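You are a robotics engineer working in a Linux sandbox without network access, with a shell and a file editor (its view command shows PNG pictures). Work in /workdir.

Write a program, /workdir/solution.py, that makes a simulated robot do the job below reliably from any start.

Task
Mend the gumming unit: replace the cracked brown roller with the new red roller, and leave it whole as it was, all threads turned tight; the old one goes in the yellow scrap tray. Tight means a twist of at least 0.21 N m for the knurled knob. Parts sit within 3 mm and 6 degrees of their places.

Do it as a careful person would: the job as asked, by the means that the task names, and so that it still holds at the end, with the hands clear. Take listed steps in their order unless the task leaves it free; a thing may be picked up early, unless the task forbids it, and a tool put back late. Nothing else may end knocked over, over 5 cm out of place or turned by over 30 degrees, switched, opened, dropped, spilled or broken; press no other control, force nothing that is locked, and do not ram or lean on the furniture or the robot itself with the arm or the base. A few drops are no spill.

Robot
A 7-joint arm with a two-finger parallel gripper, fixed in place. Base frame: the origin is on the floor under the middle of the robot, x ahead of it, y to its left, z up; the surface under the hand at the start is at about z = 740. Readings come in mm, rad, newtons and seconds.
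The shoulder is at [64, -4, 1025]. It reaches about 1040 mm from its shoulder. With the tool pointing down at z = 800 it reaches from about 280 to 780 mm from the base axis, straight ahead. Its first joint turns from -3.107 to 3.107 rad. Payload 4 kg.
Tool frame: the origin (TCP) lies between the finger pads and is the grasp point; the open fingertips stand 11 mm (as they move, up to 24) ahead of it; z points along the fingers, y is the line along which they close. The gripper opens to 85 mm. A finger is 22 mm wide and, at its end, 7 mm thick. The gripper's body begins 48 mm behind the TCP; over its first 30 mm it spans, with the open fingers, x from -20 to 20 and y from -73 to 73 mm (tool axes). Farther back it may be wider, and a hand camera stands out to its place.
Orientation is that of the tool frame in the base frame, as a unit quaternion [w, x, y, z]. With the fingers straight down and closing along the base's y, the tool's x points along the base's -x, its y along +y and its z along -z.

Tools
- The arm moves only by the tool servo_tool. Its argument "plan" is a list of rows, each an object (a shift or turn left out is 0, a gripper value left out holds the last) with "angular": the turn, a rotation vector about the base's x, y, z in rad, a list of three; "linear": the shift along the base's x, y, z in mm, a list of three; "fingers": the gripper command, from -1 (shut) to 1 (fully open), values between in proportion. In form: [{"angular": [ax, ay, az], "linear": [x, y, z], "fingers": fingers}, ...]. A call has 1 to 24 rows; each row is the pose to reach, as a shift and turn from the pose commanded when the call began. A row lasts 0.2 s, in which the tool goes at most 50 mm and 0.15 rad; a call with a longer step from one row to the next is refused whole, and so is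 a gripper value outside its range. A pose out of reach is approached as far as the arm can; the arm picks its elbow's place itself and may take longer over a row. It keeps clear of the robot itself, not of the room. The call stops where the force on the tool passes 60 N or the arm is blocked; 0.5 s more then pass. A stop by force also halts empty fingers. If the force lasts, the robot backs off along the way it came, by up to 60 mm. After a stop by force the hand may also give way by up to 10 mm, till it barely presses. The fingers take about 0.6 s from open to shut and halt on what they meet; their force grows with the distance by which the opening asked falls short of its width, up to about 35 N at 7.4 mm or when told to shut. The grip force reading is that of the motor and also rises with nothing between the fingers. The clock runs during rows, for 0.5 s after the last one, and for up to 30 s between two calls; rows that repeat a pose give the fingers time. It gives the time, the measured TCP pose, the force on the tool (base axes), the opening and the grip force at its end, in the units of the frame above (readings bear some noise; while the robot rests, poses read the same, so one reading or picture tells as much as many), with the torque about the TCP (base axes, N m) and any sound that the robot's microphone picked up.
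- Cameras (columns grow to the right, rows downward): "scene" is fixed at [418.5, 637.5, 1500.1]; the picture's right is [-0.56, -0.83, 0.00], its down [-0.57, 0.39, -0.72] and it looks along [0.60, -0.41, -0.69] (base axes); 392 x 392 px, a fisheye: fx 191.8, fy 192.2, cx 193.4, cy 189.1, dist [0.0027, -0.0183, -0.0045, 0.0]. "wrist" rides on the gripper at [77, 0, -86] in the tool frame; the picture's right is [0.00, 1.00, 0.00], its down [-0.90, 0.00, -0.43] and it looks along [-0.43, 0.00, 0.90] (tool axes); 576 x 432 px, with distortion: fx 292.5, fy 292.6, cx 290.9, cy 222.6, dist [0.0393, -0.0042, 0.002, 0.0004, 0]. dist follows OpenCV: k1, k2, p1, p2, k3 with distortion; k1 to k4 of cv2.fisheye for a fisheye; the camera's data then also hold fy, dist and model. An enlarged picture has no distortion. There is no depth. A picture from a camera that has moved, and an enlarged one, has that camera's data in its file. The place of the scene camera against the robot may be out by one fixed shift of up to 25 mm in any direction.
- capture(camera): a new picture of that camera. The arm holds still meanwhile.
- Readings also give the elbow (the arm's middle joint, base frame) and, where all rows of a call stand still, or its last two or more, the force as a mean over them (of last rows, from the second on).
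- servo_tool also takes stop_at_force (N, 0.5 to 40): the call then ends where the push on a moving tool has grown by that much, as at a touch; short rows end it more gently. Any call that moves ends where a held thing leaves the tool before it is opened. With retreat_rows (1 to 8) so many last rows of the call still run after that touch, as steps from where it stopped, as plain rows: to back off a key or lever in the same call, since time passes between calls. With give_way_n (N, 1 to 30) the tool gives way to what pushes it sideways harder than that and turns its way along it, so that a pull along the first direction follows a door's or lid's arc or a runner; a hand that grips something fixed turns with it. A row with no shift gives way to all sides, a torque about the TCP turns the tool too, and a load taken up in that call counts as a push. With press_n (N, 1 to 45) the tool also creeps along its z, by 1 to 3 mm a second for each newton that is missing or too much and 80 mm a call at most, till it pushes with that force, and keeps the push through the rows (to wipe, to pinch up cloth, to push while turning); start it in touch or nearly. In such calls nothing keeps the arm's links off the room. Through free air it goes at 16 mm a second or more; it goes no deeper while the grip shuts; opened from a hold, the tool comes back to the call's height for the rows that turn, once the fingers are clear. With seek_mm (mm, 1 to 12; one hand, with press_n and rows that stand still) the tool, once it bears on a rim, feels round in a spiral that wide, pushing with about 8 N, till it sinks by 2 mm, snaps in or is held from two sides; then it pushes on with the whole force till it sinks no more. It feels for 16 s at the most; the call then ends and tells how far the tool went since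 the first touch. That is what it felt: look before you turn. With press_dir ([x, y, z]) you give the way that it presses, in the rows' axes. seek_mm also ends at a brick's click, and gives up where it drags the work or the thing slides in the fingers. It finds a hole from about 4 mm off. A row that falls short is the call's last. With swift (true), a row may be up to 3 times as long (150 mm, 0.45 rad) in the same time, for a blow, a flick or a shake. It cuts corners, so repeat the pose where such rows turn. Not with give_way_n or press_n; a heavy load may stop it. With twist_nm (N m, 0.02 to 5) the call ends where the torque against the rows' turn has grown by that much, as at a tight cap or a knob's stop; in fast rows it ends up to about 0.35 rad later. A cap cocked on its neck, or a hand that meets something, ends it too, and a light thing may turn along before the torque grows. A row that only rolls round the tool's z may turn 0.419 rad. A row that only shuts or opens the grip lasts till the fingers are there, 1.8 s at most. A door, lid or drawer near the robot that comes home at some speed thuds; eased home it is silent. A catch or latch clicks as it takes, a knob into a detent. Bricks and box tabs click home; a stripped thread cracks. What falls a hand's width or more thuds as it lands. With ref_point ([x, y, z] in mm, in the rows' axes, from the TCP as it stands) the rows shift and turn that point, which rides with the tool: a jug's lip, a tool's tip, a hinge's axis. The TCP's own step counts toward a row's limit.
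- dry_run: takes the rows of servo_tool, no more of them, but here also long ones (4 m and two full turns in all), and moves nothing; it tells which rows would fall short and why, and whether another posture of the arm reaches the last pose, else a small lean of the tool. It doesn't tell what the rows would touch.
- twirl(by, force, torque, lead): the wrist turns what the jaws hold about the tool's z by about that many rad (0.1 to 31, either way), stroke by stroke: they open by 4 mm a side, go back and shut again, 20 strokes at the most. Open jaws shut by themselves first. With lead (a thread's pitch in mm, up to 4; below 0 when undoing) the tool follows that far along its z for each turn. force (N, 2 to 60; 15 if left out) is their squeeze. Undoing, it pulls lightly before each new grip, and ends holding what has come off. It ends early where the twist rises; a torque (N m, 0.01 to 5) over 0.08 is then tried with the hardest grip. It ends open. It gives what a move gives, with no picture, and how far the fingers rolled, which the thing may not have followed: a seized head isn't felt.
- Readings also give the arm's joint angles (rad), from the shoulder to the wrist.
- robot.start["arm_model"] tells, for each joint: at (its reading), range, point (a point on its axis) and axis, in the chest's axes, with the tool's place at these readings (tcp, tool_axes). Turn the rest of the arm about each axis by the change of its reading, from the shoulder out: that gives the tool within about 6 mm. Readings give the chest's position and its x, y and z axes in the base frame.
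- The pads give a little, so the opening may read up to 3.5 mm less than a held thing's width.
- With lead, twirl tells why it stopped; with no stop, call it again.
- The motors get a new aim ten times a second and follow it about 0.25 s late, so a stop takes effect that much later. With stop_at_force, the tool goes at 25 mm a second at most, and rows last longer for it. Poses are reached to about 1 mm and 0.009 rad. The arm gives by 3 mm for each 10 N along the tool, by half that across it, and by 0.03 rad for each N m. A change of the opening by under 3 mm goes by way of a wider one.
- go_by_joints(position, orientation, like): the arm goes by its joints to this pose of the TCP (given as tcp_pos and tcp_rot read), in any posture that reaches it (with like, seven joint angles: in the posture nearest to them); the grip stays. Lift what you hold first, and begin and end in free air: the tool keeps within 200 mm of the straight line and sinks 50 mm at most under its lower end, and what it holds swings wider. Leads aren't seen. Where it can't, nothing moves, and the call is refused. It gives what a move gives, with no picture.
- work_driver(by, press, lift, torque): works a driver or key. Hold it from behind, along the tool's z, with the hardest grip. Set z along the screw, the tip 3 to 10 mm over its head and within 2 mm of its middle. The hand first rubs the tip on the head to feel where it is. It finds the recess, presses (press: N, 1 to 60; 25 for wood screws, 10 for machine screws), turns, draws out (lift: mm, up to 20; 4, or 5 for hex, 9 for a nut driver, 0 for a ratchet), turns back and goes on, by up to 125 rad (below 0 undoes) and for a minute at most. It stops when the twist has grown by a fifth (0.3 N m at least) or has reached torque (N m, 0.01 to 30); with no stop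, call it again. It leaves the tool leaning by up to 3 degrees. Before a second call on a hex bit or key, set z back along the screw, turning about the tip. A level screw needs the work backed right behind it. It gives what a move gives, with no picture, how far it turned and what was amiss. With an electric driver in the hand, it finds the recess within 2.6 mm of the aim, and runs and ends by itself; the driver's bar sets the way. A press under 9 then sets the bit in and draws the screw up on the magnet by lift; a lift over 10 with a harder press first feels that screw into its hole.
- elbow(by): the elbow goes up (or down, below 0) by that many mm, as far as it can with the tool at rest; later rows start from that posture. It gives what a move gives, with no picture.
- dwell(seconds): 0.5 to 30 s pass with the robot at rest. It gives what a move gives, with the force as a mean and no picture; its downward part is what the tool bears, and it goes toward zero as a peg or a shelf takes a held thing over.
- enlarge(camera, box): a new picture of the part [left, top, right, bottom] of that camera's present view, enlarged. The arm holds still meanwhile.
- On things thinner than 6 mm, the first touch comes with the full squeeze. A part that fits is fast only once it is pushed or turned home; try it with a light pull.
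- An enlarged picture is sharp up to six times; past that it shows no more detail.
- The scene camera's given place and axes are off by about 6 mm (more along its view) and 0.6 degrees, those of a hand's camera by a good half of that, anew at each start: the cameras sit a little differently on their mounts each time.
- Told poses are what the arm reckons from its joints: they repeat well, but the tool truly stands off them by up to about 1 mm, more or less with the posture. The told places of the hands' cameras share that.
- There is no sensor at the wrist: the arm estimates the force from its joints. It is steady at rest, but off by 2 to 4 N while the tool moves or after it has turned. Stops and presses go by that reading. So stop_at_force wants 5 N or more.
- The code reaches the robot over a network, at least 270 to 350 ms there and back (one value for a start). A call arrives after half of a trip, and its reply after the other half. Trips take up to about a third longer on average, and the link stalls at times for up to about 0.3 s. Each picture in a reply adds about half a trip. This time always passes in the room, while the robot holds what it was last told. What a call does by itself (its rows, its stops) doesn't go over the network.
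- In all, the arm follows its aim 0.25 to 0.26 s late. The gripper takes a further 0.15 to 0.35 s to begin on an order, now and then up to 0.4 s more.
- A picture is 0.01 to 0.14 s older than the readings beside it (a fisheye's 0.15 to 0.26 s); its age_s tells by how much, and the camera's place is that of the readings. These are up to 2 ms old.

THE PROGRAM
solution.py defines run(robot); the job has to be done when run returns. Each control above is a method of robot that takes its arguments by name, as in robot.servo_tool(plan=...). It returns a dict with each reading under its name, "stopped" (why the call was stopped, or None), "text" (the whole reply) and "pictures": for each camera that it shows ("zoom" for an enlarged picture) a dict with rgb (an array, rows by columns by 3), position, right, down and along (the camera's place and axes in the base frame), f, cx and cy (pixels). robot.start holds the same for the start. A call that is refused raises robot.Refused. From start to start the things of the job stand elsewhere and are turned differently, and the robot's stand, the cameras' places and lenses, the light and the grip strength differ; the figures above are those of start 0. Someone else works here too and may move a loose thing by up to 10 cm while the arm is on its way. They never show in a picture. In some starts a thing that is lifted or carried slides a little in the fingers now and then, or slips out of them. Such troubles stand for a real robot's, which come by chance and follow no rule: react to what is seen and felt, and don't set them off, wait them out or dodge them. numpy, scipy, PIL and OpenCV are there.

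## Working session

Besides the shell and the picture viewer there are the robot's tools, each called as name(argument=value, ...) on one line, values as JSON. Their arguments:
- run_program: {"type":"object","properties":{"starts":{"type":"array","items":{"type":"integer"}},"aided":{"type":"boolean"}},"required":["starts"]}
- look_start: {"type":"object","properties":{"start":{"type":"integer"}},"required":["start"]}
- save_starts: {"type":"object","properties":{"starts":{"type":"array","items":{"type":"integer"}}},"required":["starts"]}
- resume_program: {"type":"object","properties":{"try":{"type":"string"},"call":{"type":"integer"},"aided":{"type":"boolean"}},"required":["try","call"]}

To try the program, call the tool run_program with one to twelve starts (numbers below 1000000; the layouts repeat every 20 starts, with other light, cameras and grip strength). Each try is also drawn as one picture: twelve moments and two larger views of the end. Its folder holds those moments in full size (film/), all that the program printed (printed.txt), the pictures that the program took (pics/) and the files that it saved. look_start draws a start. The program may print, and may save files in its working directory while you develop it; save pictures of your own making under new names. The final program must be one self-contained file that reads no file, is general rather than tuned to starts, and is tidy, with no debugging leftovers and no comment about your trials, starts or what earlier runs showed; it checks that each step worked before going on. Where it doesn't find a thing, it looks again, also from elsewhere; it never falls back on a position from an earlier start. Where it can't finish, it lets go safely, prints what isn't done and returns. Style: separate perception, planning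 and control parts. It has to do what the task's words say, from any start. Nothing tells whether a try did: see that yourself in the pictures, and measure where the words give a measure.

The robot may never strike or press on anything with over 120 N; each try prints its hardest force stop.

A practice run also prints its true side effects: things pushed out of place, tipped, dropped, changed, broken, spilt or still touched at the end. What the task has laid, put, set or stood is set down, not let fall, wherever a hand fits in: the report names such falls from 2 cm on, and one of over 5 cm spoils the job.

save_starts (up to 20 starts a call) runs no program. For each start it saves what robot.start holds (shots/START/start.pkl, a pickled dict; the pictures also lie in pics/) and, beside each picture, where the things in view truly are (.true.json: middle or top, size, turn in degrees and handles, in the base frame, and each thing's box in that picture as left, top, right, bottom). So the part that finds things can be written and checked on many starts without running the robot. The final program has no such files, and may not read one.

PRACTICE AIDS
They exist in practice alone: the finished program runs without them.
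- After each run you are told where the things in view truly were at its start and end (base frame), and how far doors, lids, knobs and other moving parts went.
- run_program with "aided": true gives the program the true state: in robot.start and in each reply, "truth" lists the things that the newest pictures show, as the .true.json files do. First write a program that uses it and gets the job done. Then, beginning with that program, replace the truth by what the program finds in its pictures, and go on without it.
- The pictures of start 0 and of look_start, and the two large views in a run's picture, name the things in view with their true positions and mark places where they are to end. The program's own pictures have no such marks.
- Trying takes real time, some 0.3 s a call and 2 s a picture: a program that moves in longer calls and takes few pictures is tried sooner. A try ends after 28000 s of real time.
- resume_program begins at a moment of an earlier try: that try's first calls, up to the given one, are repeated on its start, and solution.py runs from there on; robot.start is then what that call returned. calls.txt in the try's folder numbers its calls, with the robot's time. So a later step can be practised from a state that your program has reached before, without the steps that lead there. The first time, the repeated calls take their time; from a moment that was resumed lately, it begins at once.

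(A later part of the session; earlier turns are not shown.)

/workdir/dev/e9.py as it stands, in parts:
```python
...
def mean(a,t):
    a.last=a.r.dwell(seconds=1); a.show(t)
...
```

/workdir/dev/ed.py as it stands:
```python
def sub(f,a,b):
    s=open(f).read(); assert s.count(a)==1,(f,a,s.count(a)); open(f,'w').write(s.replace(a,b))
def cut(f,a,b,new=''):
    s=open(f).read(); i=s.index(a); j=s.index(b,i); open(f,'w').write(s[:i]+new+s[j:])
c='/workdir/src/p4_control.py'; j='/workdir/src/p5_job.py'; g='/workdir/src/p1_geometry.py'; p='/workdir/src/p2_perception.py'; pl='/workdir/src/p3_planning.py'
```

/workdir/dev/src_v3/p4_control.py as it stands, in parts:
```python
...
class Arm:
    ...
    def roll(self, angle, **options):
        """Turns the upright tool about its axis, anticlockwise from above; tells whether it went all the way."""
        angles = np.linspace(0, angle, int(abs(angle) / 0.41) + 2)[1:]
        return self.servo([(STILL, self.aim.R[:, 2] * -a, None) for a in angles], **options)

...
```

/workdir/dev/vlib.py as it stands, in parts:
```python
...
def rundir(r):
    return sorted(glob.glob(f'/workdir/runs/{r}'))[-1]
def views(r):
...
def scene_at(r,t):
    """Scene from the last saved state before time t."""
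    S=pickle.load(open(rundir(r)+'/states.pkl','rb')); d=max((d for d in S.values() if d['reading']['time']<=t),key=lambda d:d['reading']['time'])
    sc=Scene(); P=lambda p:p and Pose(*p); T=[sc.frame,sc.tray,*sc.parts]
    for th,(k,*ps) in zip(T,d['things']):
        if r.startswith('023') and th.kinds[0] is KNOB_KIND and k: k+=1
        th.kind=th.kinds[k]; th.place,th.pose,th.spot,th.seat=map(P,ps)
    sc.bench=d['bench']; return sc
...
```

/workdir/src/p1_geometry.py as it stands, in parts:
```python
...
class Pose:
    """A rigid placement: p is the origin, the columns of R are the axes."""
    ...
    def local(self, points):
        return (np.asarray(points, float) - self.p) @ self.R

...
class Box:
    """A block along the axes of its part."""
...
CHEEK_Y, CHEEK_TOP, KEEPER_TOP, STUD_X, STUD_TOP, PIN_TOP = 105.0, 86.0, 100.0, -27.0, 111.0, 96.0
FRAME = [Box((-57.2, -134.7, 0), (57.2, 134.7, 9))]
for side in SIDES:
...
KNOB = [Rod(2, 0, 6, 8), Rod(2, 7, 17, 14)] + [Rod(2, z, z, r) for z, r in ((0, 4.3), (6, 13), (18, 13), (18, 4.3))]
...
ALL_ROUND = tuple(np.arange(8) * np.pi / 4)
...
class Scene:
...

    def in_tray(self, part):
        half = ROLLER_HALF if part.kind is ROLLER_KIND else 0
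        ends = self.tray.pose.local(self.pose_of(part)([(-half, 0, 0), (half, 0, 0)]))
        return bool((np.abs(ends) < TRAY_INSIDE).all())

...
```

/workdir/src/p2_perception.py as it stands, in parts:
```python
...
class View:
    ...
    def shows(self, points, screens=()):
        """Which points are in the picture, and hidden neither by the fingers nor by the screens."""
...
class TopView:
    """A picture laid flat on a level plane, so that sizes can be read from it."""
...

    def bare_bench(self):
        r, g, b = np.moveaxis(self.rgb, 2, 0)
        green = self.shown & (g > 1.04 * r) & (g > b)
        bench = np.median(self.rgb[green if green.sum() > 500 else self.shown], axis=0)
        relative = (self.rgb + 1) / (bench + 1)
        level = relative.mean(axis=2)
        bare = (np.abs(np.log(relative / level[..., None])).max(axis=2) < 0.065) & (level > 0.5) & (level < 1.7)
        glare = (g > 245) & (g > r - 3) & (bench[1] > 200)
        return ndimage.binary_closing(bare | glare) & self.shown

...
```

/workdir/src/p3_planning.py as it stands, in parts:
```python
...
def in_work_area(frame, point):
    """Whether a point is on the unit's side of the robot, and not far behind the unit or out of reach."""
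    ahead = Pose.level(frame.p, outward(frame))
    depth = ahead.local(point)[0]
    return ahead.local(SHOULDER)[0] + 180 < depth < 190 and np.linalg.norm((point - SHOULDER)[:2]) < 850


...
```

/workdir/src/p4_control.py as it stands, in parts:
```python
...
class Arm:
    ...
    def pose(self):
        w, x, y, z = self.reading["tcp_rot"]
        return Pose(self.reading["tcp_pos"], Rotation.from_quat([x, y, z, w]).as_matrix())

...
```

View /workdir/dev/o.png

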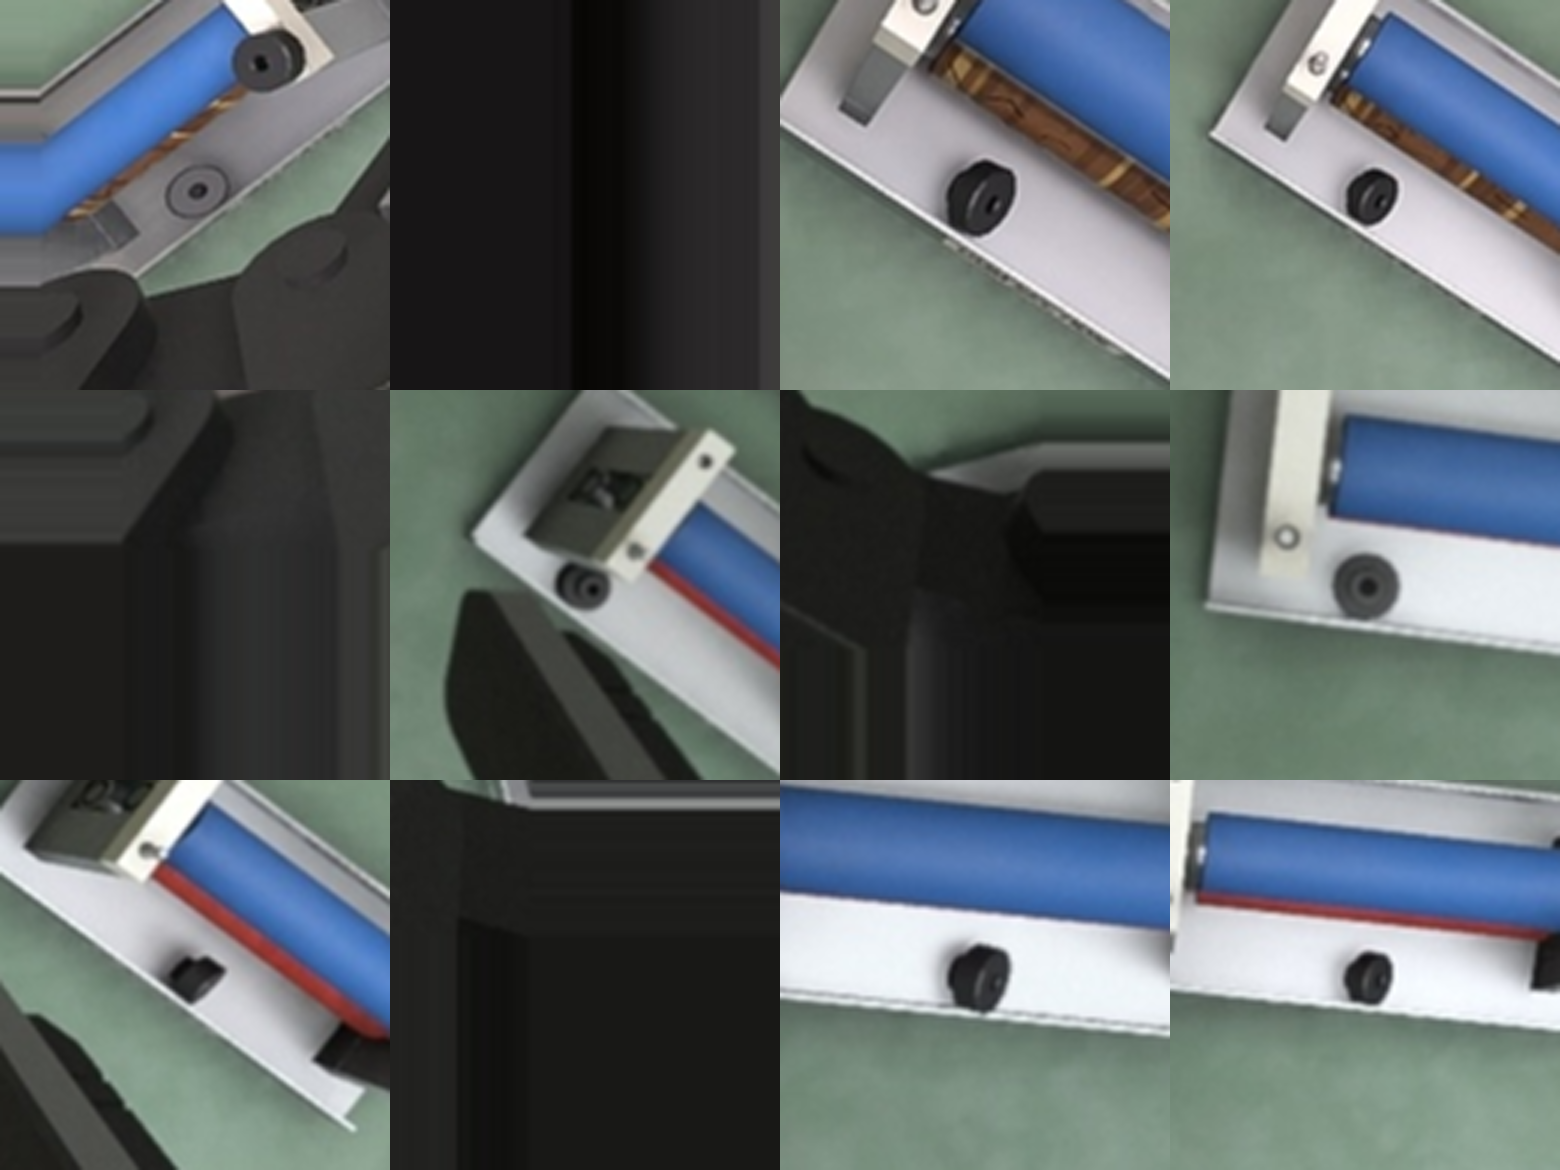

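```bash
cd /workdir && cp -r src dev/src_v4 && cat > /tmp/e.py <<'E'
exec(open('/workdir/dev/ed.py').read())
sub(p,'''    def bare_bench(self):''','''    def dark_spots(self, radius):
        """Level poses of the spots within that radius that are much darker than what is round them, the darkest first."""
        light = ndimage.gaussian_filter(np.log(self.rgb.mean(axis=2) + 10), 2)
        steps = np.round(radius / self.CELL * np.c_[np.cos(ALL_ROUND), np.sin(ALL_ROUND)]).astype(int)
        around = np.sort([np.roll(light, step, (0, 1)) for step in steps], axis=0)[1]
        depth = (around - ndimage.uniform_filter(light, int(radius / self.CELL) | 1)) * self.shown
        tops = np.argwhere((depth == ndimage.maximum_filter(depth, 9)) & (depth > 0.3))
        return [Pose([*(self.origin + top[::-1] * self.CELL), self.z]) for top in tops[np.argsort(-depth[tuple(tops.T)])]]

    def bare_bench(self):''')
sub(g,'''    def in_tray(self, part):''','''    def floor_under(self, point):
        """The height of the bench, or of the frame's pan where that is under the point."""
        in_pan = (np.abs(self.frame.pose.local(point)[:2]) < PAN[:2]).all()
        return self.bench + PAN[2] * in_pan

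    def in_tray(self, part):''')
sub(g,'''FRAME = [Box((-57.2, -134.7, 0), (57.2, 134.7, 9))]''','''PAN = (57.2, 134.7, 9.0)
FRAME = [Box((-PAN[0], -PAN[1], 0), PAN)]''')
E
python3 /tmp/e.py; cd dev; cat > t25.py <<'E'
from vlib import *
import re
rows=[]
for r in sorted(glob.glob('/workdir/runs/0[23][03456]_start*')):
    r=os.path.basename(r)
    if not os.path.exists(rundir(r)+'/states.pkl') or r.startswith('020'): continue
    V=views(r)
    for i,v in enumerate(V):
        if abs(v.focal-292)>15 or not v.fits or v.fits[0]['name']!='KNOB' or v.camera.p[2]<1050 or len(v.fits)<3: continue
        try: sc=scene_at(r,v.t)
        except Exception as e: continue
        lost=[k for k in sc.knobs]
        scr=v.fits[0]['screens']
        t0=time.time(); sp=[s for s in TopView(v,sc.bench+15,scr).dark_spots(22) if in_work_area(sc.frame.pose,s.p)]; dt=time.time()-t0
        ks=[k for k in v.truth if 'knob' in k['name'] and k['centre'][2]<800 and not any(b.solids is KNOB and np.linalg.norm(b.pose.p[:2]-k['centre'][:2])<16 for b in scr)]
        if not ks: print(r,i,'no knob; spots',len(sp)); continue
        k=np.array(ks[0]['centre']); vis=v.shows(k[None]+(0,0,3),scr)[0]
        d=[np.linalg.norm(s.p[:2]-k[:2]) for s in sp]; b=int(np.argmin(d)) if d else None
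        print(r,i,'knob',k,ks[0].get('tilt'),'vis',vis,'spots',len(sp),'rank',b if d and d[b]<15 else None,'err %.1f'%d[b] if d and d[b]<15 else '','%.2fs'%dt,flush=True)
E
timeout 550 python3 t25.py
```

```text
023_start14 14 knob [493.  94. 751.] 48 vis True spots 3 rank 0 err 3.5 0.18s
023_start14 21 knob [493.  94. 751.] 48 vis True spots 5 rank 0 err 0.7 0.26s
023_start14 28 knob [493.  94. 751.] 48 vis True spots 1 rank 0 err 2.6 0.21s
023_start14 33 knob [493.  94. 751.] 48 vis True spots 6 rank 3 err 6.2 0.21s
023_start14 40 knob [493.  94. 751.] 48 vis True spots 7 rank 1 err 2.8 0.26s
023_start14 45 knob [493.  94. 751.] 48 vis False spots 4 rank None  0.25s
023_start14 129 knob [493.  94. 751.] 48 vis False spots 3 rank None  0.18s
023_start14 136 knob [493.  94. 751.] 48 vis True spots 4 rank 3 err 7.6 0.26s
023_start14 143 knob [493.  94. 751.] 48 vis True spots 7 rank 2 err 7.5 0.21s
023_start14 150 knob [493.  94. 751.] 48 vis False spots 2 rank None  0.21s
023_start14 155 knob [493.  94. 751.] 48 vis True spots 5 rank 1 err 3.1 0.26s
023_start14 162 knob [493.  94. 751.] 48 vis False spots 4 rank None  0.26s
023_start14 165 knob [493.  94. 751.] 48 vis True spots 2 rank 0 err 5.9 0.26s
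023_start14 168 knob [493.  94. 751.] 48 vis False spots 2 rank None  0.26s
023_start14 172 knob [493.  94. 751.] 48 vis False spots 3 rank None  0.18s
023_start14 179 knob [493.  94. 751.] 48 vis True spots 5 rank 2 err 8.4 0.25s
023_start14 186 knob [493.  94. 751.] 48 vis True spots 7 rank 2 err 5.5 0.21s
023_start14 193 knob [493.  94. 751.] 48 vis False spots 2 rank None  0.22s
023_start14 198 knob [493.  94. 751.] 48 vis True spots 5 rank 1 err 1.4 0.26s
023_start14 205 knob [493.  94. 751.] 48 vis False spots 4 rank None  0.26s
023_start14 210 knob [493.  94. 751.] 48 vis True spots 2 rank 0 err 4.3 0.26s
023_start14 213 knob [493.  94. 751.] 48 vis False spots 2 rank None  0.26s
023_start14 217 knob [493.  94. 751.] 48 vis False spots 3 rank None  0.18s
023_start14 224 knob [493.  94. 751.] 48 vis True spots 4 rank 2 err 7.3 0.26s
023_start14 231 knob [493.  94. 751.] 48 vis True spots 7 rank 2 err 5.2 0.21s
023_start14 238 knob [493.  94. 751.] 48 vis False spots 2 rank None  0.21s
023_start14 243 knob [493.  94. 751.] 48 vis True spots 5 rank 1 err 4.2 0.26s
023_start14 250 knob [493.  94. 751.] 48 vis False spots 4 rank None  0.26s
023_start14 255 knob [493.  94. 751.] 48 vis True spots 1 rank 0 err 5.5 0.26s
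023_start14 258 knob [493.  94. 751.] 48 vis False spots 2 rank None  0.26s
023_start14 262 knob [493.  94. 751.] 48 vis False spots 3 rank None  0.18s
023_start14 269 knob [493.  94. 751.] 48 vis True spots 4 rank 2 err 9.0 0.25s
023_start14 276 knob [493.  94. 751.] 48 vis True spots 7 rank 1 err 8.5 0.21s
023_start14 283 knob [493.  94. 751.] 48 vis False spots 2 rank None  0.21s
023_start14 288 knob [493.  94. 751.] 48 vis True spots 5 rank 1 err 2.9 0.26s
023_start14 295 knob [493.  94. 751.] 48 vis False spots 4 rank None  0.26s
023_start14 296 knob [493.  94. 751.] 48 vis True spots 1 rank 0 err 3.3 0.26s
023_start14 299 knob [493.  94. 751.] 48 vis False spots 2 rank None  0.26s
023_start14 303 knob [493.  94. 751.] 48 vis False spots 3 rank None  0.18s
023_start14 310 knob [493.  94. 751.] 48 vis True spots 5 rank 3 err 7.2 0.25s
023_start14 317 knob [493.  94. 751.] 48 vis True spots 7 rank 2 err 6.1 0.21s
023_start14 324 knob [493.  94. 751.] 48 vis False spots 2 rank None  0.21s
023_start14 331 knob [493.  94. 751.] 48 vis True spots 5 rank 1 err 3.0 0.26s
023_start14 338 knob [493.  94. 751.] 48 vis False spots 4 rank None  0.26s
023_start14 339 knob [493.  94. 751.] 48 vis True spots 1 rank 0 err 4.4 0.24s
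023_start14 342 knob [493.  94. 751.] 48 vis False spots 2 rank None  0.20s
023_start14 346 knob [493.  94. 751.] 48 vis False spots 3 rank None  0.14s
023_start14 353 knob [493.  94. 751.] 48 vis True spots 4 rank 3 err 7.6 0.20s
023_start14 360 knob [493.  94. 751.] 48 vis True spots 7 rank 2 err 5.8 0.16s
023_start14 367 knob [493.  94. 751.] 48 vis False spots 2 rank None  0.16s
023_start14 372 knob [493.  94. 751.] 48 vis True spots 5 rank 1 err 2.5 0.20s
023_start14 379 knob [493.  94. 751.] 48 vis False spots 4 rank None  0.26s
023_start14 382 knob [493.  94. 751.] 48 vis True spots 2 rank 0 err 4.3 0.26s
023_start14 385 knob [493.  94. 751.] 48 vis False spots 2 rank None  0.26s
023_start14 388 knob [493.  94. 751.] 48 vis False spots 2 rank None  0.26s
023_start14 396 knob [493.  94. 751.] 48 vis False spots 3 rank None  0.18s
023_start14 403 knob [493.  94. 751.] 48 vis True spots 4 rank 3 err 7.4 0.26s
023_start14 410 knob [493.  94. 751.] 48 vis True spots 8 rank 1 err 4.9 0.21s
023_start14 417 knob [493.  94. 751.] 48 vis False spots 2 rank None  0.21s
023_start14 422 knob [493.  94. 751.] 48 vis True spots 6 rank 1 err 4.3 0.27s
023_start14 429 knob [493.  94. 751.] 48 vis False spots 4 rank None  0.26s
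023_start14 430 knob [493.  94. 751.] 48 vis True spots 1 rank 0 err 4.4 0.26s
023_start14 433 knob [493.  94. 751.] 48 vis False spots 2 rank None  0.26s
023_start14 436 knob [493.  94. 751.] 48 vis False spots 2 rank None  0.26s
023_start14 444 knob [493.  94. 751.] 48 vis False spots 3 rank None  0.18s
023_start14 451 knob [493.  94. 751.] 48 vis True spots 4 rank 3 err 8.9 0.26s
023_start14 458 knob [493.  94. 751.] 48 vis True spots 7 rank 1 err 6.5 0.21s
023_start14 465 knob [493.  94. 751.] 48 vis False spots 2 rank None  0.21s
023_start14 472 knob [493.  94. 751.] 48 vis True spots 5 rank 1 err 1.8 0.27s
023_start14 479 knob [493.  94. 751.] 48 vis False spots 4 rank None  0.26s
023_start14 484 knob [493.  94. 751.] 48 vis True spots 2 rank 0 err 5.8 0.25s
023_start14 487 knob [493.  94. 751.] 48 vis False spots 2 rank None  0.26s
023_start14 490 knob [493.  94. 751.] 48 vis False spots 2 rank None  0.23s
023_start15 14 no knob; spots 2
023_start15 24 knob [ 379. -259.  751.] 48 vis True spots 1 rank 0 err 2.9 0.14s
023_start15 29 knob [ 379. -259.  751.] 48 vis True spots 1 rank 0 err 1.9 0.19s
023_start15 34 knob [ 379. -259.  751.] 48 vis True spots 2 rank 0 err 6.5 0.16s
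023_start15 39 knob [ 379. -259.  751.] 48 vis True spots 1 rank 0 err 3.6 0.16s
023_start15 42 knob [ 379. -259.  751.] 48 vis False spots 5 rank None  0.20s
023_start15 49 knob [ 379. -259.  751.] 48 vis True spots 6 rank 0 err 3.4 0.19s
023_start15 52 knob [ 379. -259.  751.] 48 vis False spots 3 rank None  0.21s
023_start15 53 knob [ 379. -259.  751.] 48 vis False spots 2 rank None  0.23s
023_start15 56 knob [ 379. -259.  751.] 48 vis False spots 1 rank None  0.23s
023_start15 64 knob [ 379. -259.  751.] 48 vis True spots 1 rank 0 err 2.1 0.15s
023_start15 69 knob [ 379. -259.  751.] 48 vis True spots 2 rank 0 err 1.8 0.27s
023_start15 76 knob [ 379. -259.  751.] 48 vis True spots 2 rank 0 err 7.3 0.20s
023_start15 81 knob [ 379. -259.  751.] 48 vis True spots 1 rank 0 err 1.6 0.19s
023_start15 86 knob [ 379. -259.  751.] 48 vis False spots 3 rank None  0.23s
023_start15 93 knob [ 379. -259.  751.] 48 vis True spots 5 rank 0 err 3.2 0.25s
023_start15 98 knob [ 379. -259.  751.] 48 vis False spots 3 rank None  0.24s
023_start15 99 knob [ 379. -259.  751.] 48 vis False spots 2 rank None  0.24s
023_start15 102 knob [ 379. -259.  751.] 48 vis False spots 1 rank None  0.25s
023_start15 110 knob [ 379. -259.  751.] 48 vis True spots 1 rank 0 err 3.1 0.17s
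023_start15 117 knob [ 379. -259.  751.] 48 vis True spots 2 rank 0 err 2.9 0.24s
023_start15 122 knob [ 379. -259.  751.] 48 vis True spots 2 rank 0 err 7.3 0.20s
023_start15 125 knob [ 379. -259.  751.] 48 vis True spots 1 rank 0 err 2.1 0.20s
023_start15 130 knob [ 379. -259.  751.] 48 vis False spots 3 rank None  0.23s
023_start15 137 knob [ 379. -259.  751.] 48 vis True spots 6 rank 0 err 2.9 0.24s
023_start15 142 knob [ 379. -259.  751.] 48 vis False spots 3 rank None  0.23s
023_start15 143 knob [ 379. -259.  751.] 48 vis False spots 2 rank None  0.24s
023_start15 146 knob [ 379. -259.  751.] 48 vis False spots 1 rank None  0.25s
023_start15 154 knob [ 379. -259.  751.] 48 vis True spots 1 rank 0 err 2.8 0.17s
023_start15 159 knob [ 379. -259.  751.] 48 vis True spots 1 rank 0 err 2.3 0.24s
023_start15 164 knob [ 379. -259.  751.] 48 vis True spots 2 rank 0 err 6.9 0.19s
023_start15 169 knob [ 379. -259.  751.] 48 vis True spots 1 rank 0 err 2.5 0.19s
023_start15 174 knob [ 379. -259.  751.] 48 vis False spots 4 rank None  0.22s
023_start15 181 knob [ 379. -259.  751.] 48 vis True spots 6 rank 0 err 2.0 0.22s
023_start15 186 knob [ 379. -259.  751.] 48 vis False spots 3 rank None  0.25s
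023_start15 187 knob [ 379. -259.  751.] 48 vis False spots 2 rank None  0.24s
023_start15 191 knob [ 379. -259.  751.] 48 vis True spots 1 rank 0 err 2.7 0.16s
023_start15 198 knob [ 379. -259.  751.] 48 vis True spots 1 rank 0 err 3.9 0.24s
023_start15 205 knob [ 379. -259.  751.] 48 vis True spots 2 rank 0 err 7.2 0.20s
023_start15 210 knob [ 379. -259.  751.] 48 vis True spots 1 rank 0 err 2.2 0.20s
023_start15 215 knob [ 379. -259.  751.] 48 vis False spots 3 rank None  0.24s
023_start15 222 knob [ 379. -259.  751.] 48 vis True spots 6 rank 0 err 2.3 0.22s
023_start15 227 knob [ 379. -259.  751.] 48 vis False spots 3 rank None  0.26s
023_start15 228 knob [ 379. -259.  751.] 48 vis False spots 2 rank None  0.22s
023_start15 231 knob [ 379. -259.  751.] 48 vis False spots 1 rank None  0.21s
023_start15 239 knob [ 379. -259.  751.] 48 vis True spots 1 rank 0 err 1.7 0.14s
023_start15 246 knob [ 379. -259.  751.] 48 vis True spots 1 rank 0 err 3.0 0.20s
023_start15 251 knob [ 379. -259.  751.] 48 vis True spots 2 rank 0 err 7.6 0.17s
023_start15 256 knob [ 379. -259.  751.] 48 vis True spots 1 rank 0 err 2.7 0.17s
023_start15 261 knob [ 379. -259.  751.] 48 vis False spots 3 rank None  0.20s
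023_start15 268 knob [ 379. -259.  751.] 48 vis True spots 6 rank 0 err 2.2 0.20s
023_start15 273 knob [ 379. -259.  751.] 48 vis False spots 3 rank None  0.20s
023_start15 274 knob [ 379. -259.  751.] 48 vis False spots 2 rank None  0.20s
023_start15 275 knob [ 379. -259.  751.] 48 vis False spots 1 rank None  0.21s
023_start15 283 knob [ 379. -259.  751.] 48 vis True spots 1 rank 0 err 1.8 0.18s
023_start15 290 knob [ 379. -259.  751.] 48 vis True spots 1 rank 0 err 3.3 0.22s
023_start15 295 knob [ 379. -259.  751.] 48 vis True spots 2 rank 0 err 7.4 0.18s
023_start15 298 knob [ 379. -259.  751.] 48 vis True spots 1 rank 0 err 3.4 0.16s
023_start15 303 knob [ 379. -259.  751.] 48 vis False spots 3 rank None  0.21s
023_start15 310 knob [ 379. -259.  751.] 48 vis True spots 6 rank 0 err 2.7 0.20s
023_start15 315 knob [ 379. -259.  751.] 48 vis False spots 3 rank None  0.21s
023_start15 316 knob [ 379. -259.  751.] 48 vis False spots 2 rank None  0.20s
023_start15 319 knob [ 379. -259.  751.] 48 vis False spots 1 rank None  0.24s
023_start6 18 knob [440.  -1. 749.] 0 vis True spots 4 rank 2 err 6.1 0.14s
023_start7 38 knob [577. 132. 753.] 90 vis True spots 2 rank 0 err 2.0 0.17s
023_start7 45 knob [577. 132. 753.] 90 vis True spots 3 rank 0 err 1.0 0.26s
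023_start7 52 knob [577. 132. 753.] 90 vis True spots 1 rank 0 err 1.3 0.21s
023_start7 57 knob [577. 132. 753.] 90 vis True spots 3 rank 1 err 6.1 0.21s
023_start7 64 knob [577. 132. 753.] 90 vis True spots 4 rank 0 err 5.8 0.25s
023_start7 67 knob [577. 132. 753.] 90 vis True spots 5 rank 0 err 12.6 0.27s
023_start7 72 knob [577. 132. 753.] 90 vis True spots 3 rank 0 err 3.3 0.27s
023_start7 73 knob [577. 132. 753.] 90 vis False spots 2 rank None  0.28s
023_start7 74 knob [577. 132. 753.] 90 vis False spots 2 rank 0 err 9.9 0.29s
023_start7 82 knob [577. 132. 753.] 90 vis True spots 2 rank 0 err 3.7 0.17s
023_start7 89 knob [577. 132. 753.] 90 vis True spots 3 rank 0 err 3.4 0.26s
023_start7 96 knob [577. 132. 753.] 90 vis True spots 1 rank 0 err 2.0 0.21s
023_start7 101 knob [577. 132. 753.] 90 vis True spots 3 rank 1 err 6.9 0.21s
023_start7 108 knob [577. 132. 753.] 90 vis True spots 2 rank 1 err 5.1 0.26s
023_start7 111 knob [577. 132. 753.] 90 vis True spots 6 rank 0 err 13.0 0.26s
023_start7 114 knob [577. 132. 753.] 90 vis True spots 2 rank 0 err 5.3 0.26s
023_start7 115 knob [577. 132. 753.] 90 vis False spots 2 rank None  0.25s
023_start7 116 knob [577. 132. 753.] 90 vis False spots 1 rank 0 err 12.0 0.21s
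023_start7 124 knob [577. 132. 753.] 90 vis True spots 3 rank 0 err 4.1 0.14s
023_start7 131 knob [577. 132. 753.] 90 vis True spots 3 rank 0 err 2.5 0.24s
023_start7 138 knob [577. 132. 753.] 90 vis True spots 1 rank 0 err 1.2 0.16s
023_start7 143 knob [577. 132. 753.] 90 vis True spots 3 rank 1 err 8.5 0.16s
023_start7 150 knob [577. 132. 753.] 90 vis True spots 2 rank 1 err 4.8 0.20s
023_start7 155 knob [577. 132. 753.] 90 vis True spots 6 rank 0 err 13.2 0.20s
023_start7 160 knob [577. 132. 753.] 90 vis True spots 2 rank 0 err 3.8 0.20s
023_start7 161 knob [577. 132. 753.] 90 vis False spots 2 rank None  0.20s
023_start7 162 knob [577. 132. 753.] 90 vis True spots 2 rank 0 err 10.0 0.21s
023_start7 170 knob [577. 132. 753.] 90 vis True spots 2 rank 0 err 4.7 0.15s
023_start7 177 knob [577. 132. 753.] 90 vis True spots 3 rank 0 err 2.1 0.26s
023_start7 184 knob [577. 132. 753.] 90 vis True spots 1 rank 0 err 3.3 0.22s
023_start7 188 knob [577. 132. 753.] 90 vis True spots 2 rank 0 err 4.9 0.15s
023_start7 195 knob [577. 132. 753.] 90 vis True spots 3 rank 0 err 2.8 0.20s
023_start7 202 knob [577. 132. 753.] 90 vis True spots 1 rank 0 err 3.0 0.17s
023_start7 206 knob [577. 132. 753.] 90 vis True spots 2 rank 0 err 4.9 0.14s
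023_start7 213 knob [577. 132. 753.] 90 vis True spots 3 rank 0 err 3.7 0.22s
023_start7 220 knob [577. 132. 753.] 90 vis True spots 1 rank 0 err 1.9 0.19s
023_start7 222 knob [577. 132. 753.] 90 vis True spots 2 rank 0 err 4.7 0.15s
023_start7 229 knob [577. 132. 753.] 90 vis True spots 3 rank 0 err 3.8 0.22s
023_start7 236 knob [577. 132. 753.] 90 vis True spots 1 rank 0 err 2.9 0.17s
023_start9 18 knob [482. -49. 749.] 180 vis True spots 2 rank 0 err 1.5 0.14s
025_start20 14 knob [539. 110. 749.] 0 vis True spots 5 rank 4 err 8.6 0.14s
025_start23 81 knob [471.  57. 749.] 180 vis True spots 1 rank 0 err 5.5 0.14s
025_start23 89 knob [ 510. -136.  753.] 90 vis True spots 3 rank 2 err 3.8 0.14s
025_start31 18 knob [ 454. -243.  751.] 48 vis True spots 2 rank 0 err 4.3 0.14s
025_start31 90 no knob; spots 2
025_start31 97 no knob; spots 2
025_start31 100 no knob; spots 3
025_start31 103 no knob; spots 3
025_start31 108 no knob; spots 2
025_start31 111 no knob; spots 2
025_start31 114 no knob; spots 2
025_start31 115 no knob; spots 4
025_start31 118 no knob; spots 4
025_start31 122 no knob; spots 2
025_start31 127 no knob; spots 2
025_start31 130 no knob; spots 3
025_start31 133 no knob; spots 3
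025_start31 138 no knob; spots 3
025_start31 143 no knob; spots 2
025_start31 150 no knob; spots 2
025_start31 153 no knob; spots 4
025_start31 154 no knob; spots 4
025_start31 158 no knob; spots 3
025_start31 165 no knob; spots 2
025_start31 170 no knob; spots 3
025_start31 171 no knob; spots 3
025_start31 174 no knob; spots 3
025_start31 175 no knob; spots 2
025_start31 178 no knob; spots 2
025_start31 185 no knob; spots 4
025_start31 186 no knob; spots 4
025_start32 14 knob [521.  23. 749.] 0 vis True spots 1 rank None  0.15s
025_start35 14 knob [581.  16. 749.] 180 vis True spots 2 rank 0 err 5.7 0.15s
025_start35 25 no knob; spots 1
025_start36 19 knob [ 404. -207.  749.] 180 vis True spots 1 rank 0 err 1.1 0.15s
025_start36 93 knob [ 450. -263.  749.] 180 vis True spots 2 rank 0 err 4.3 0.15s
025_start36 113 knob [452. -10. 751.] 48 vis True spots 2 rank 0 err 4.6 0.14s
025_start7 18 knob [485. -22. 759.] 0 vis True spots 4 rank 0 err 1.8 0.18s
025_start7 23 knob [485. -22. 759.] 0 vis True spots 3 rank 0 err 2.7 0.26s
025_start7 26 knob [485. -22. 759.] 0 vis False spots 0 rank None  0.21s
025_start7 31 knob [485. -22. 759.] 0 vis True spots 4 rank 1 err 4.9 0.21s
025_start7 36 knob [485. -22. 759.] 0 vis True spots 2 rank None  0.24s
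025_start7 39 knob [485. -22. 759.] 0 vis False spots 4 rank None  0.21s
025_start7 46 knob [485. -22. 759.] 0 vis False spots 2 rank None  0.21s
025_start7 47 knob [485. -22. 759.] 0 vis False spots 1 rank None  0.21s
025_start7 48 knob [485. -22. 759.] 0 vis False spots 1 rank None  0.21s
025_start7 50 knob [485. -22. 759.] 0 vis True spots 5 rank 0 err 0.9 0.14s
025_start7 55 knob [485. -22. 759.] 0 vis True spots 3 rank 0 err 2.9 0.21s
025_start7 58 knob [485. -22. 759.] 0 vis False spots 0 rank None  0.17s
025_start7 59 knob [485. -22. 759.] 0 vis True spots 4 rank 1 err 3.8 0.16s
025_start7 66 knob [485. -22. 759.] 0 vis True spots 1 rank None  0.21s
025_start7 67 knob [485. -22. 759.] 0 vis False spots 4 rank None  0.21s
025_start7 72 knob [485. -22. 759.] 0 vis False spots 2 rank None  0.21s
025_start7 73 knob [485. -22. 759.] 0 vis False spots 0 rank None  0.21s
025_start7 76 knob [485. -22. 759.] 0 vis False spots 2 rank None  0.22s
025_start7 78 knob [485. -22. 759.] 0 vis True spots 4 rank 0 err 2.3 0.19s
025_start7 81 knob [485. -22. 759.] 0 vis True spots 3 rank 0 err 2.7 0.26s
025_start7 84 knob [485. -22. 759.] 0 vis False spots 0 rank None  0.19s
025_start7 87 knob [485. -22. 759.] 0 vis True spots 5 rank 1 err 5.3 0.20s
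025_start7 94 knob [485. -22. 759.] 0 vis True spots 1 rank None  0.22s
025_start7 97 knob [485. -22. 759.] 0 vis False spots 4 rank None  0.27s
025_start7 102 knob [485. -22. 759.] 0 vis False spots 2 rank None  0.27s
025_start7 103 knob [485. -22. 759.] 0 vis False spots 0 rank None  0.27s
025_start7 104 knob [485. -22. 759.] 0 vis False spots 2 rank None  0.27s
026_start4 14 knob [437.  17. 749.] 0 vis True spots 1 rank 0 err 6.7 0.19s
030_start41 14 knob [458.  31. 749.] 0 vis True spots 2 rank 0 err 8.9 0.19s
030_start42 14 knob [266. 437. 749.] 0 vis True spots 3 rank 1 err 4.7 0.14s
030_start42 20 knob [329. 322. 749.] 180 vis True spots 2 rank 1 err 3.7 0.15s
030_start42 105 knob [829. 350. 749.] 180 vis False spots 2 rank None  0.14s
030_start42 108 knob [829. 350. 749.] 180 vis False spots 3 rank None  0.20s
030_start42 115 knob [829. 350. 749.] 180 vis False spots 3 rank None  0.16s
030_start42 122 knob [829. 350. 749.] 180 vis True spots 5 rank 1 err 12.3 0.16s
030_start42 127 knob [829. 350. 749.] 180 vis True spots 3 rank 0 err 12.7 0.20s
030_start42 132 knob [829. 350. 749.] 180 vis True spots 6 rank 4 err 10.1 0.20s
030_start42 139 knob [829. 350. 749.] 180 vis False spots 2 rank None  0.19s
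030_start42 140 knob [829. 350. 749.] 180 vis False spots 1 rank None  0.20s
030_start42 141 knob [829. 350. 749.] 180 vis False spots 0 rank None  0.21s
030_start42 143 knob [829. 350. 749.] 180 vis False spots 2 rank None  0.14s
030_start42 150 knob [829. 350. 749.] 180 vis False spots 3 rank None  0.20s
030_start42 157 knob [829. 350. 749.] 180 vis False spots 3 rank None  0.16s
030_start42 164 knob [829. 350. 749.] 180 vis True spots 3 rank 1 err 11.5 0.16s
030_start42 171 knob [829. 350. 749.] 180 vis True spots 3 rank 0 err 12.5 0.21s
030_start42 176 knob [829. 350. 749.] 180 vis True spots 5 rank 4 err 10.4 0.22s
030_start42 183 knob [829. 350. 749.] 180 vis False spots 2 rank None  0.21s
030_start42 186 knob [829. 350. 749.] 180 vis False spots 1 rank None  0.20s
030_start42 189 knob [829. 350. 749.] 180 vis False spots 0 rank None  0.20s
030_start42 191 knob [829. 350. 749.] 180 vis False spots 2 rank None  0.14s
030_start42 198 knob [829. 350. 749.] 180 vis False spots 3 rank None  0.22s
030_start42 205 knob [829. 350. 749.] 180 vis False spots 3 rank None  0.16s
030_start42 212 knob [829. 350. 749.] 180 vis True spots 5 rank 1 err 12.1 0.16s
030_start42 215 knob [829. 350. 749.] 180 vis True spots 3 rank 0 err 12.4 0.22s
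030_start42 222 knob [829. 350. 749.] 180 vis True spots 5 rank 4 err 12.1 0.22s
030_start42 229 knob [829. 350. 749.] 180 vis False spots 2 rank None  0.24s
030_start42 232 knob [829. 350. 749.] 180 vis False spots 1 rank None  0.24s
030_start42 235 knob [829. 350. 749.] 180 vis False spots 0 rank None  0.25s
030_start43 14 knob [400. 105. 749.] 180 vis True spots 2 rank 1 err 6.4 0.18s
030_start43 20 no knob; spots 3
030_start43 100 knob [421.  -5. 753.] 90 vis True spots 1 rank 0 err 10.9 0.17s
030_start43 103 knob [421.  -5. 753.] 90 vis True spots 2 rank 0 err 7.9 0.26s
030_start43 110 knob [421.  -5. 753.] 90 vis True spots 2 rank 0 err 8.5 0.21s
030_start43 117 knob [421.  -5. 753.] 90 vis True spots 4 rank 1 err 3.9 0.21s
030_start43 134 no knob; spots 0
030_start45 83 knob [ 310. -348.  753.] 90 vis True spots 5 rank 0 err 6.3 0.18s
030_start46 14 knob [538. 156. 761.] 48 vis True spots 2 rank 0 err 1.4 0.18s
030_start46 17 knob [538. 156. 761.] 48 vis True spots 5 rank 0 err 3.2 0.26s
030_start46 20 knob [538. 156. 761.] 48 vis True spots 1 rank 0 err 3.4 0.22s
030_start46 23 knob [538. 156. 761.] 48 vis True spots 6 rank 0 err 1.4 0.21s
030_start46 28 knob [538. 156. 761.] 48 vis True spots 7 rank 0 err 2.1 0.26s
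030_start46 33 knob [538. 156. 761.] 48 vis True spots 2 rank 0 err 3.3 0.26s
030_start46 36 knob [538. 156. 761.] 48 vis True spots 1 rank 0 err 4.5 0.26s
030_start46 37 knob [538. 156. 761.] 48 vis False spots 3 rank None  0.26s
030_start46 44 knob [538. 156. 761.] 48 vis False spots 5 rank None  0.26s
030_start46 46 knob [538. 156. 761.] 48 vis True spots 2 rank 0 err 2.6 0.18s
030_start46 49 knob [538. 156. 761.] 48 vis True spots 5 rank 0 err 2.1 0.26s
030_start46 52 knob [538. 156. 761.] 48 vis True spots 1 rank 0 err 2.8 0.22s
030_start46 55 knob [538. 156. 761.] 48 vis True spots 5 rank 0 err 1.0 0.21s
030_start46 62 knob [538. 156. 761.] 48 vis True spots 7 rank 0 err 1.6 0.26s
030_start46 69 knob [538. 156. 761.] 48 vis True spots 2 rank 0 err 3.0 0.26s
030_start46 74 knob [538. 156. 761.] 48 vis False spots 0 rank None  0.26s
030_start46 75 knob [538. 156. 761.] 48 vis False spots 3 rank None  0.26s
030_start46 82 knob [538. 156. 761.] 48 vis False spots 4 rank None  0.27s
030_start46 84 knob [538. 156. 761.] 48 vis True spots 2 rank 0 err 1.2 0.18s
030_start46 87 knob [538. 156. 761.] 48 vis True spots 5 rank 0 err 1.9 0.26s
030_start46 94 knob [538. 156. 761.] 48 vis True spots 1 rank 0 err 2.7 0.21s
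030_start46 97 knob [538. 156. 761.] 48 vis True spots 6 rank 0 err 1.3 0.21s
030_start46 100 knob [538. 156. 761.] 48 vis True spots 7 rank 0 err 0.9 0.26s
030_start46 107 knob [538. 156. 761.] 48 vis True spots 2 rank 0 err 1.2 0.26s
030_start46 112 knob [538. 156. 761.] 48 vis False spots 1 rank 0 err 9.2 0.27s
030_start46 113 knob [538. 156. 761.] 48 vis False spots 4 rank None  0.26s
030_start46 120 knob [538. 156. 761.] 48 vis False spots 4 rank None  0.27s
030_start49 14 knob [417. 189. 751.] 48 vis True spots 2 rank 0 err 3.5 0.19s
030_start49 20 knob [ 432. -114.  749.] 180 vis True spots 2 rank 1 err 4.8 0.19s
030_start49 129 knob [414. 150. 749.] 180 vis True spots 1 rank 0 err 2.2 0.19s
030_start49 145 knob [520. 154. 749.] 0 vis True spots 1 rank 0 err 1.9 0.19s
030_start54 18 knob [ 481. -149.  749.] 0 vis True spots 2 rank None  0.19s
030_start54 86 knob [538.  29. 759.] 180 vis True spots 3 rank 0 err 2.0 0.18s
030_start54 93 knob [538.  29. 759.] 180 vis True spots 3 rank 0 err 2.2 0.26s
030_start54 96 knob [538.  29. 759.] 180 vis True spots 0 rank None  0.16s
030_start54 101 knob [538.  29. 759.] 180 vis True spots 5 rank 1 err 0.8 0.16s
030_start54 108 knob [538.  29. 759.] 180 vis True spots 6 rank 1 err 1.1 0.20s
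030_start54 115 knob [538.  29. 759.] 180 vis True spots 5 rank 0 err 0.9 0.22s
030_start54 122 knob [538.  29. 759.] 180 vis False spots 2 rank None  0.25s
030_start54 123 knob [538.  29. 759.] 180 vis True spots 1 rank 0 err 4.6 0.25s
030_start54 126 knob [538.  29. 759.] 180 vis False spots 1 rank None  0.25s
030_start54 128 knob [538.  29. 759.] 180 vis True spots 3 rank 0 err 2.6 0.17s
030_start54 135 knob [538.  29. 759.] 180 vis True spots 3 rank 0 err 3.4 0.25s
030_start54 138 knob [538.  29. 759.] 180 vis True spots 1 rank None  0.20s
030_start54 143 knob [538.  29. 759.] 180 vis True spots 4 rank 1 err 1.8 0.21s
030_start54 150 knob [538.  29. 759.] 180 vis True spots 6 rank 1 err 1.1 0.26s
030_start54 157 knob [538.  29. 759.] 180 vis True spots 5 rank 0 err 0.7 0.23s
030_start54 164 knob [538.  29. 759.] 180 vis False spots 2 rank None  0.22s
030_start54 165 knob [538.  29. 759.] 180 vis True spots 1 rank 0 err 2.9 0.21s
030_start54 168 knob [538.  29. 759.] 180 vis False spots 1 rank None  0.21s
030_start54 170 knob [538.  29. 759.] 180 vis True spots 4 rank 0 err 2.8 0.15s
030_start54 175 knob [538.  29. 759.] 180 vis True spots 3 rank 0 err 3.0 0.22s
030_start54 178 knob [538.  29. 759.] 180 vis True spots 1 rank None  0.16s
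030_start54 181 knob [538.  29. 759.] 180 vis True spots 5 rank 2 err 1.3 0.20s
030_start54 188 knob [538.  29. 759.] 180 vis True spots 5 rank 1 err 0.5 0.26s
030_start54 195 knob [538.  29. 759.] 180 vis True spots 5 rank 0 err 1.8 0.23s
030_start54 202 knob [538.  29. 759.] 180 vis False spots 2 rank None  0.21s
030_start54 203 knob [538.  29. 759.] 180 vis True spots 2 rank 0 err 2.9 0.22s
030_start54 206 knob [538.  29. 759.] 180 vis False spots 1 rank None  0.25s
030_start57 80 knob [584. -47. 761.] 48 vis True spots 3 rank 0 err 2.2 0.19s
030_start57 85 knob [584. -47. 761.] 48 vis True spots 3 rank 0 err 2.5 0.26s
030_start57 90 knob [584. -47. 761.] 48 vis True spots 2 rank 0 err 0.7 0.20s
030_start57 93 knob [584. -47. 761.] 48 vis True spots 4 rank 0 err 3.1 0.20s
030_start57 100 knob [584. -47. 761.] 48 vis True spots 5 rank 0 err 2.2 0.25s
030_start57 101 knob [584. -47. 761.] 48 vis True spots 6 rank 2 err 2.6 0.25s
030_start57 108 knob [584. -47. 761.] 48 vis False spots 2 rank None  0.26s
030_start57 113 knob [584. -47. 761.] 48 vis True spots 3 rank 0 err 1.7 0.26s
030_start57 116 knob [584. -47. 761.] 48 vis False spots 2 rank None  0.26s
030_start57 120 knob [584. -47. 761.] 48 vis True spots 3 rank 0 err 1.8 0.17s
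030_start57 127 knob [584. -47. 761.] 48 vis True spots 3 rank 0 err 3.6 0.25s
030_start57 130 knob [584. -47. 761.] 48 vis True spots 2 rank 0 err 1.1 0.21s
030_start57 135 knob [584. -47. 761.] 48 vis True spots 4 rank 0 err 2.1 0.21s
030_start57 142 knob [584. -47. 761.] 48 vis True spots 5 rank 0 err 3.4 0.26s
030_start57 143 knob [584. -47. 761.] 48 vis True spots 4 rank 2 err 1.7 0.26s
030_start57 150 knob [584. -47. 761.] 48 vis False spots 2 rank None  0.26s
030_start57 153 knob [584. -47. 761.] 48 vis True spots 3 rank 0 err 2.2 0.26s
030_start57 156 knob [584. -47. 761.] 48 vis False spots 2 rank None  0.26s
030_start57 162 knob [584. -47. 761.] 48 vis True spots 3 rank 0 err 2.7 0.18s
030_start57 167 knob [584. -47. 761.] 48 vis True spots 3 rank 0 err 3.4 0.25s
030_start57 172 knob [584. -47. 761.] 48 vis True spots 2 rank 0 err 1.0 0.22s
030_start57 175 knob [584. -47. 761.] 48 vis True spots 5 rank 0 err 1.4 0.22s
030_start57 182 knob [584. -47. 761.] 48 vis True spots 5 rank 0 err 3.1 0.27s
030_start57 183 knob [584. -47. 761.] 48 vis True spots 4 rank 2 err 2.4 0.27s
030_start57 190 knob [584. -47. 761.] 48 vis False spots 2 rank None  0.28s
030_start57 193 knob [584. -47. 761.] 48 vis True spots 1 rank 0 err 1.0 0.27s
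030_start57 196 knob [584. -47. 761.] 48 vis False spots 2 rank None  0.28s
```

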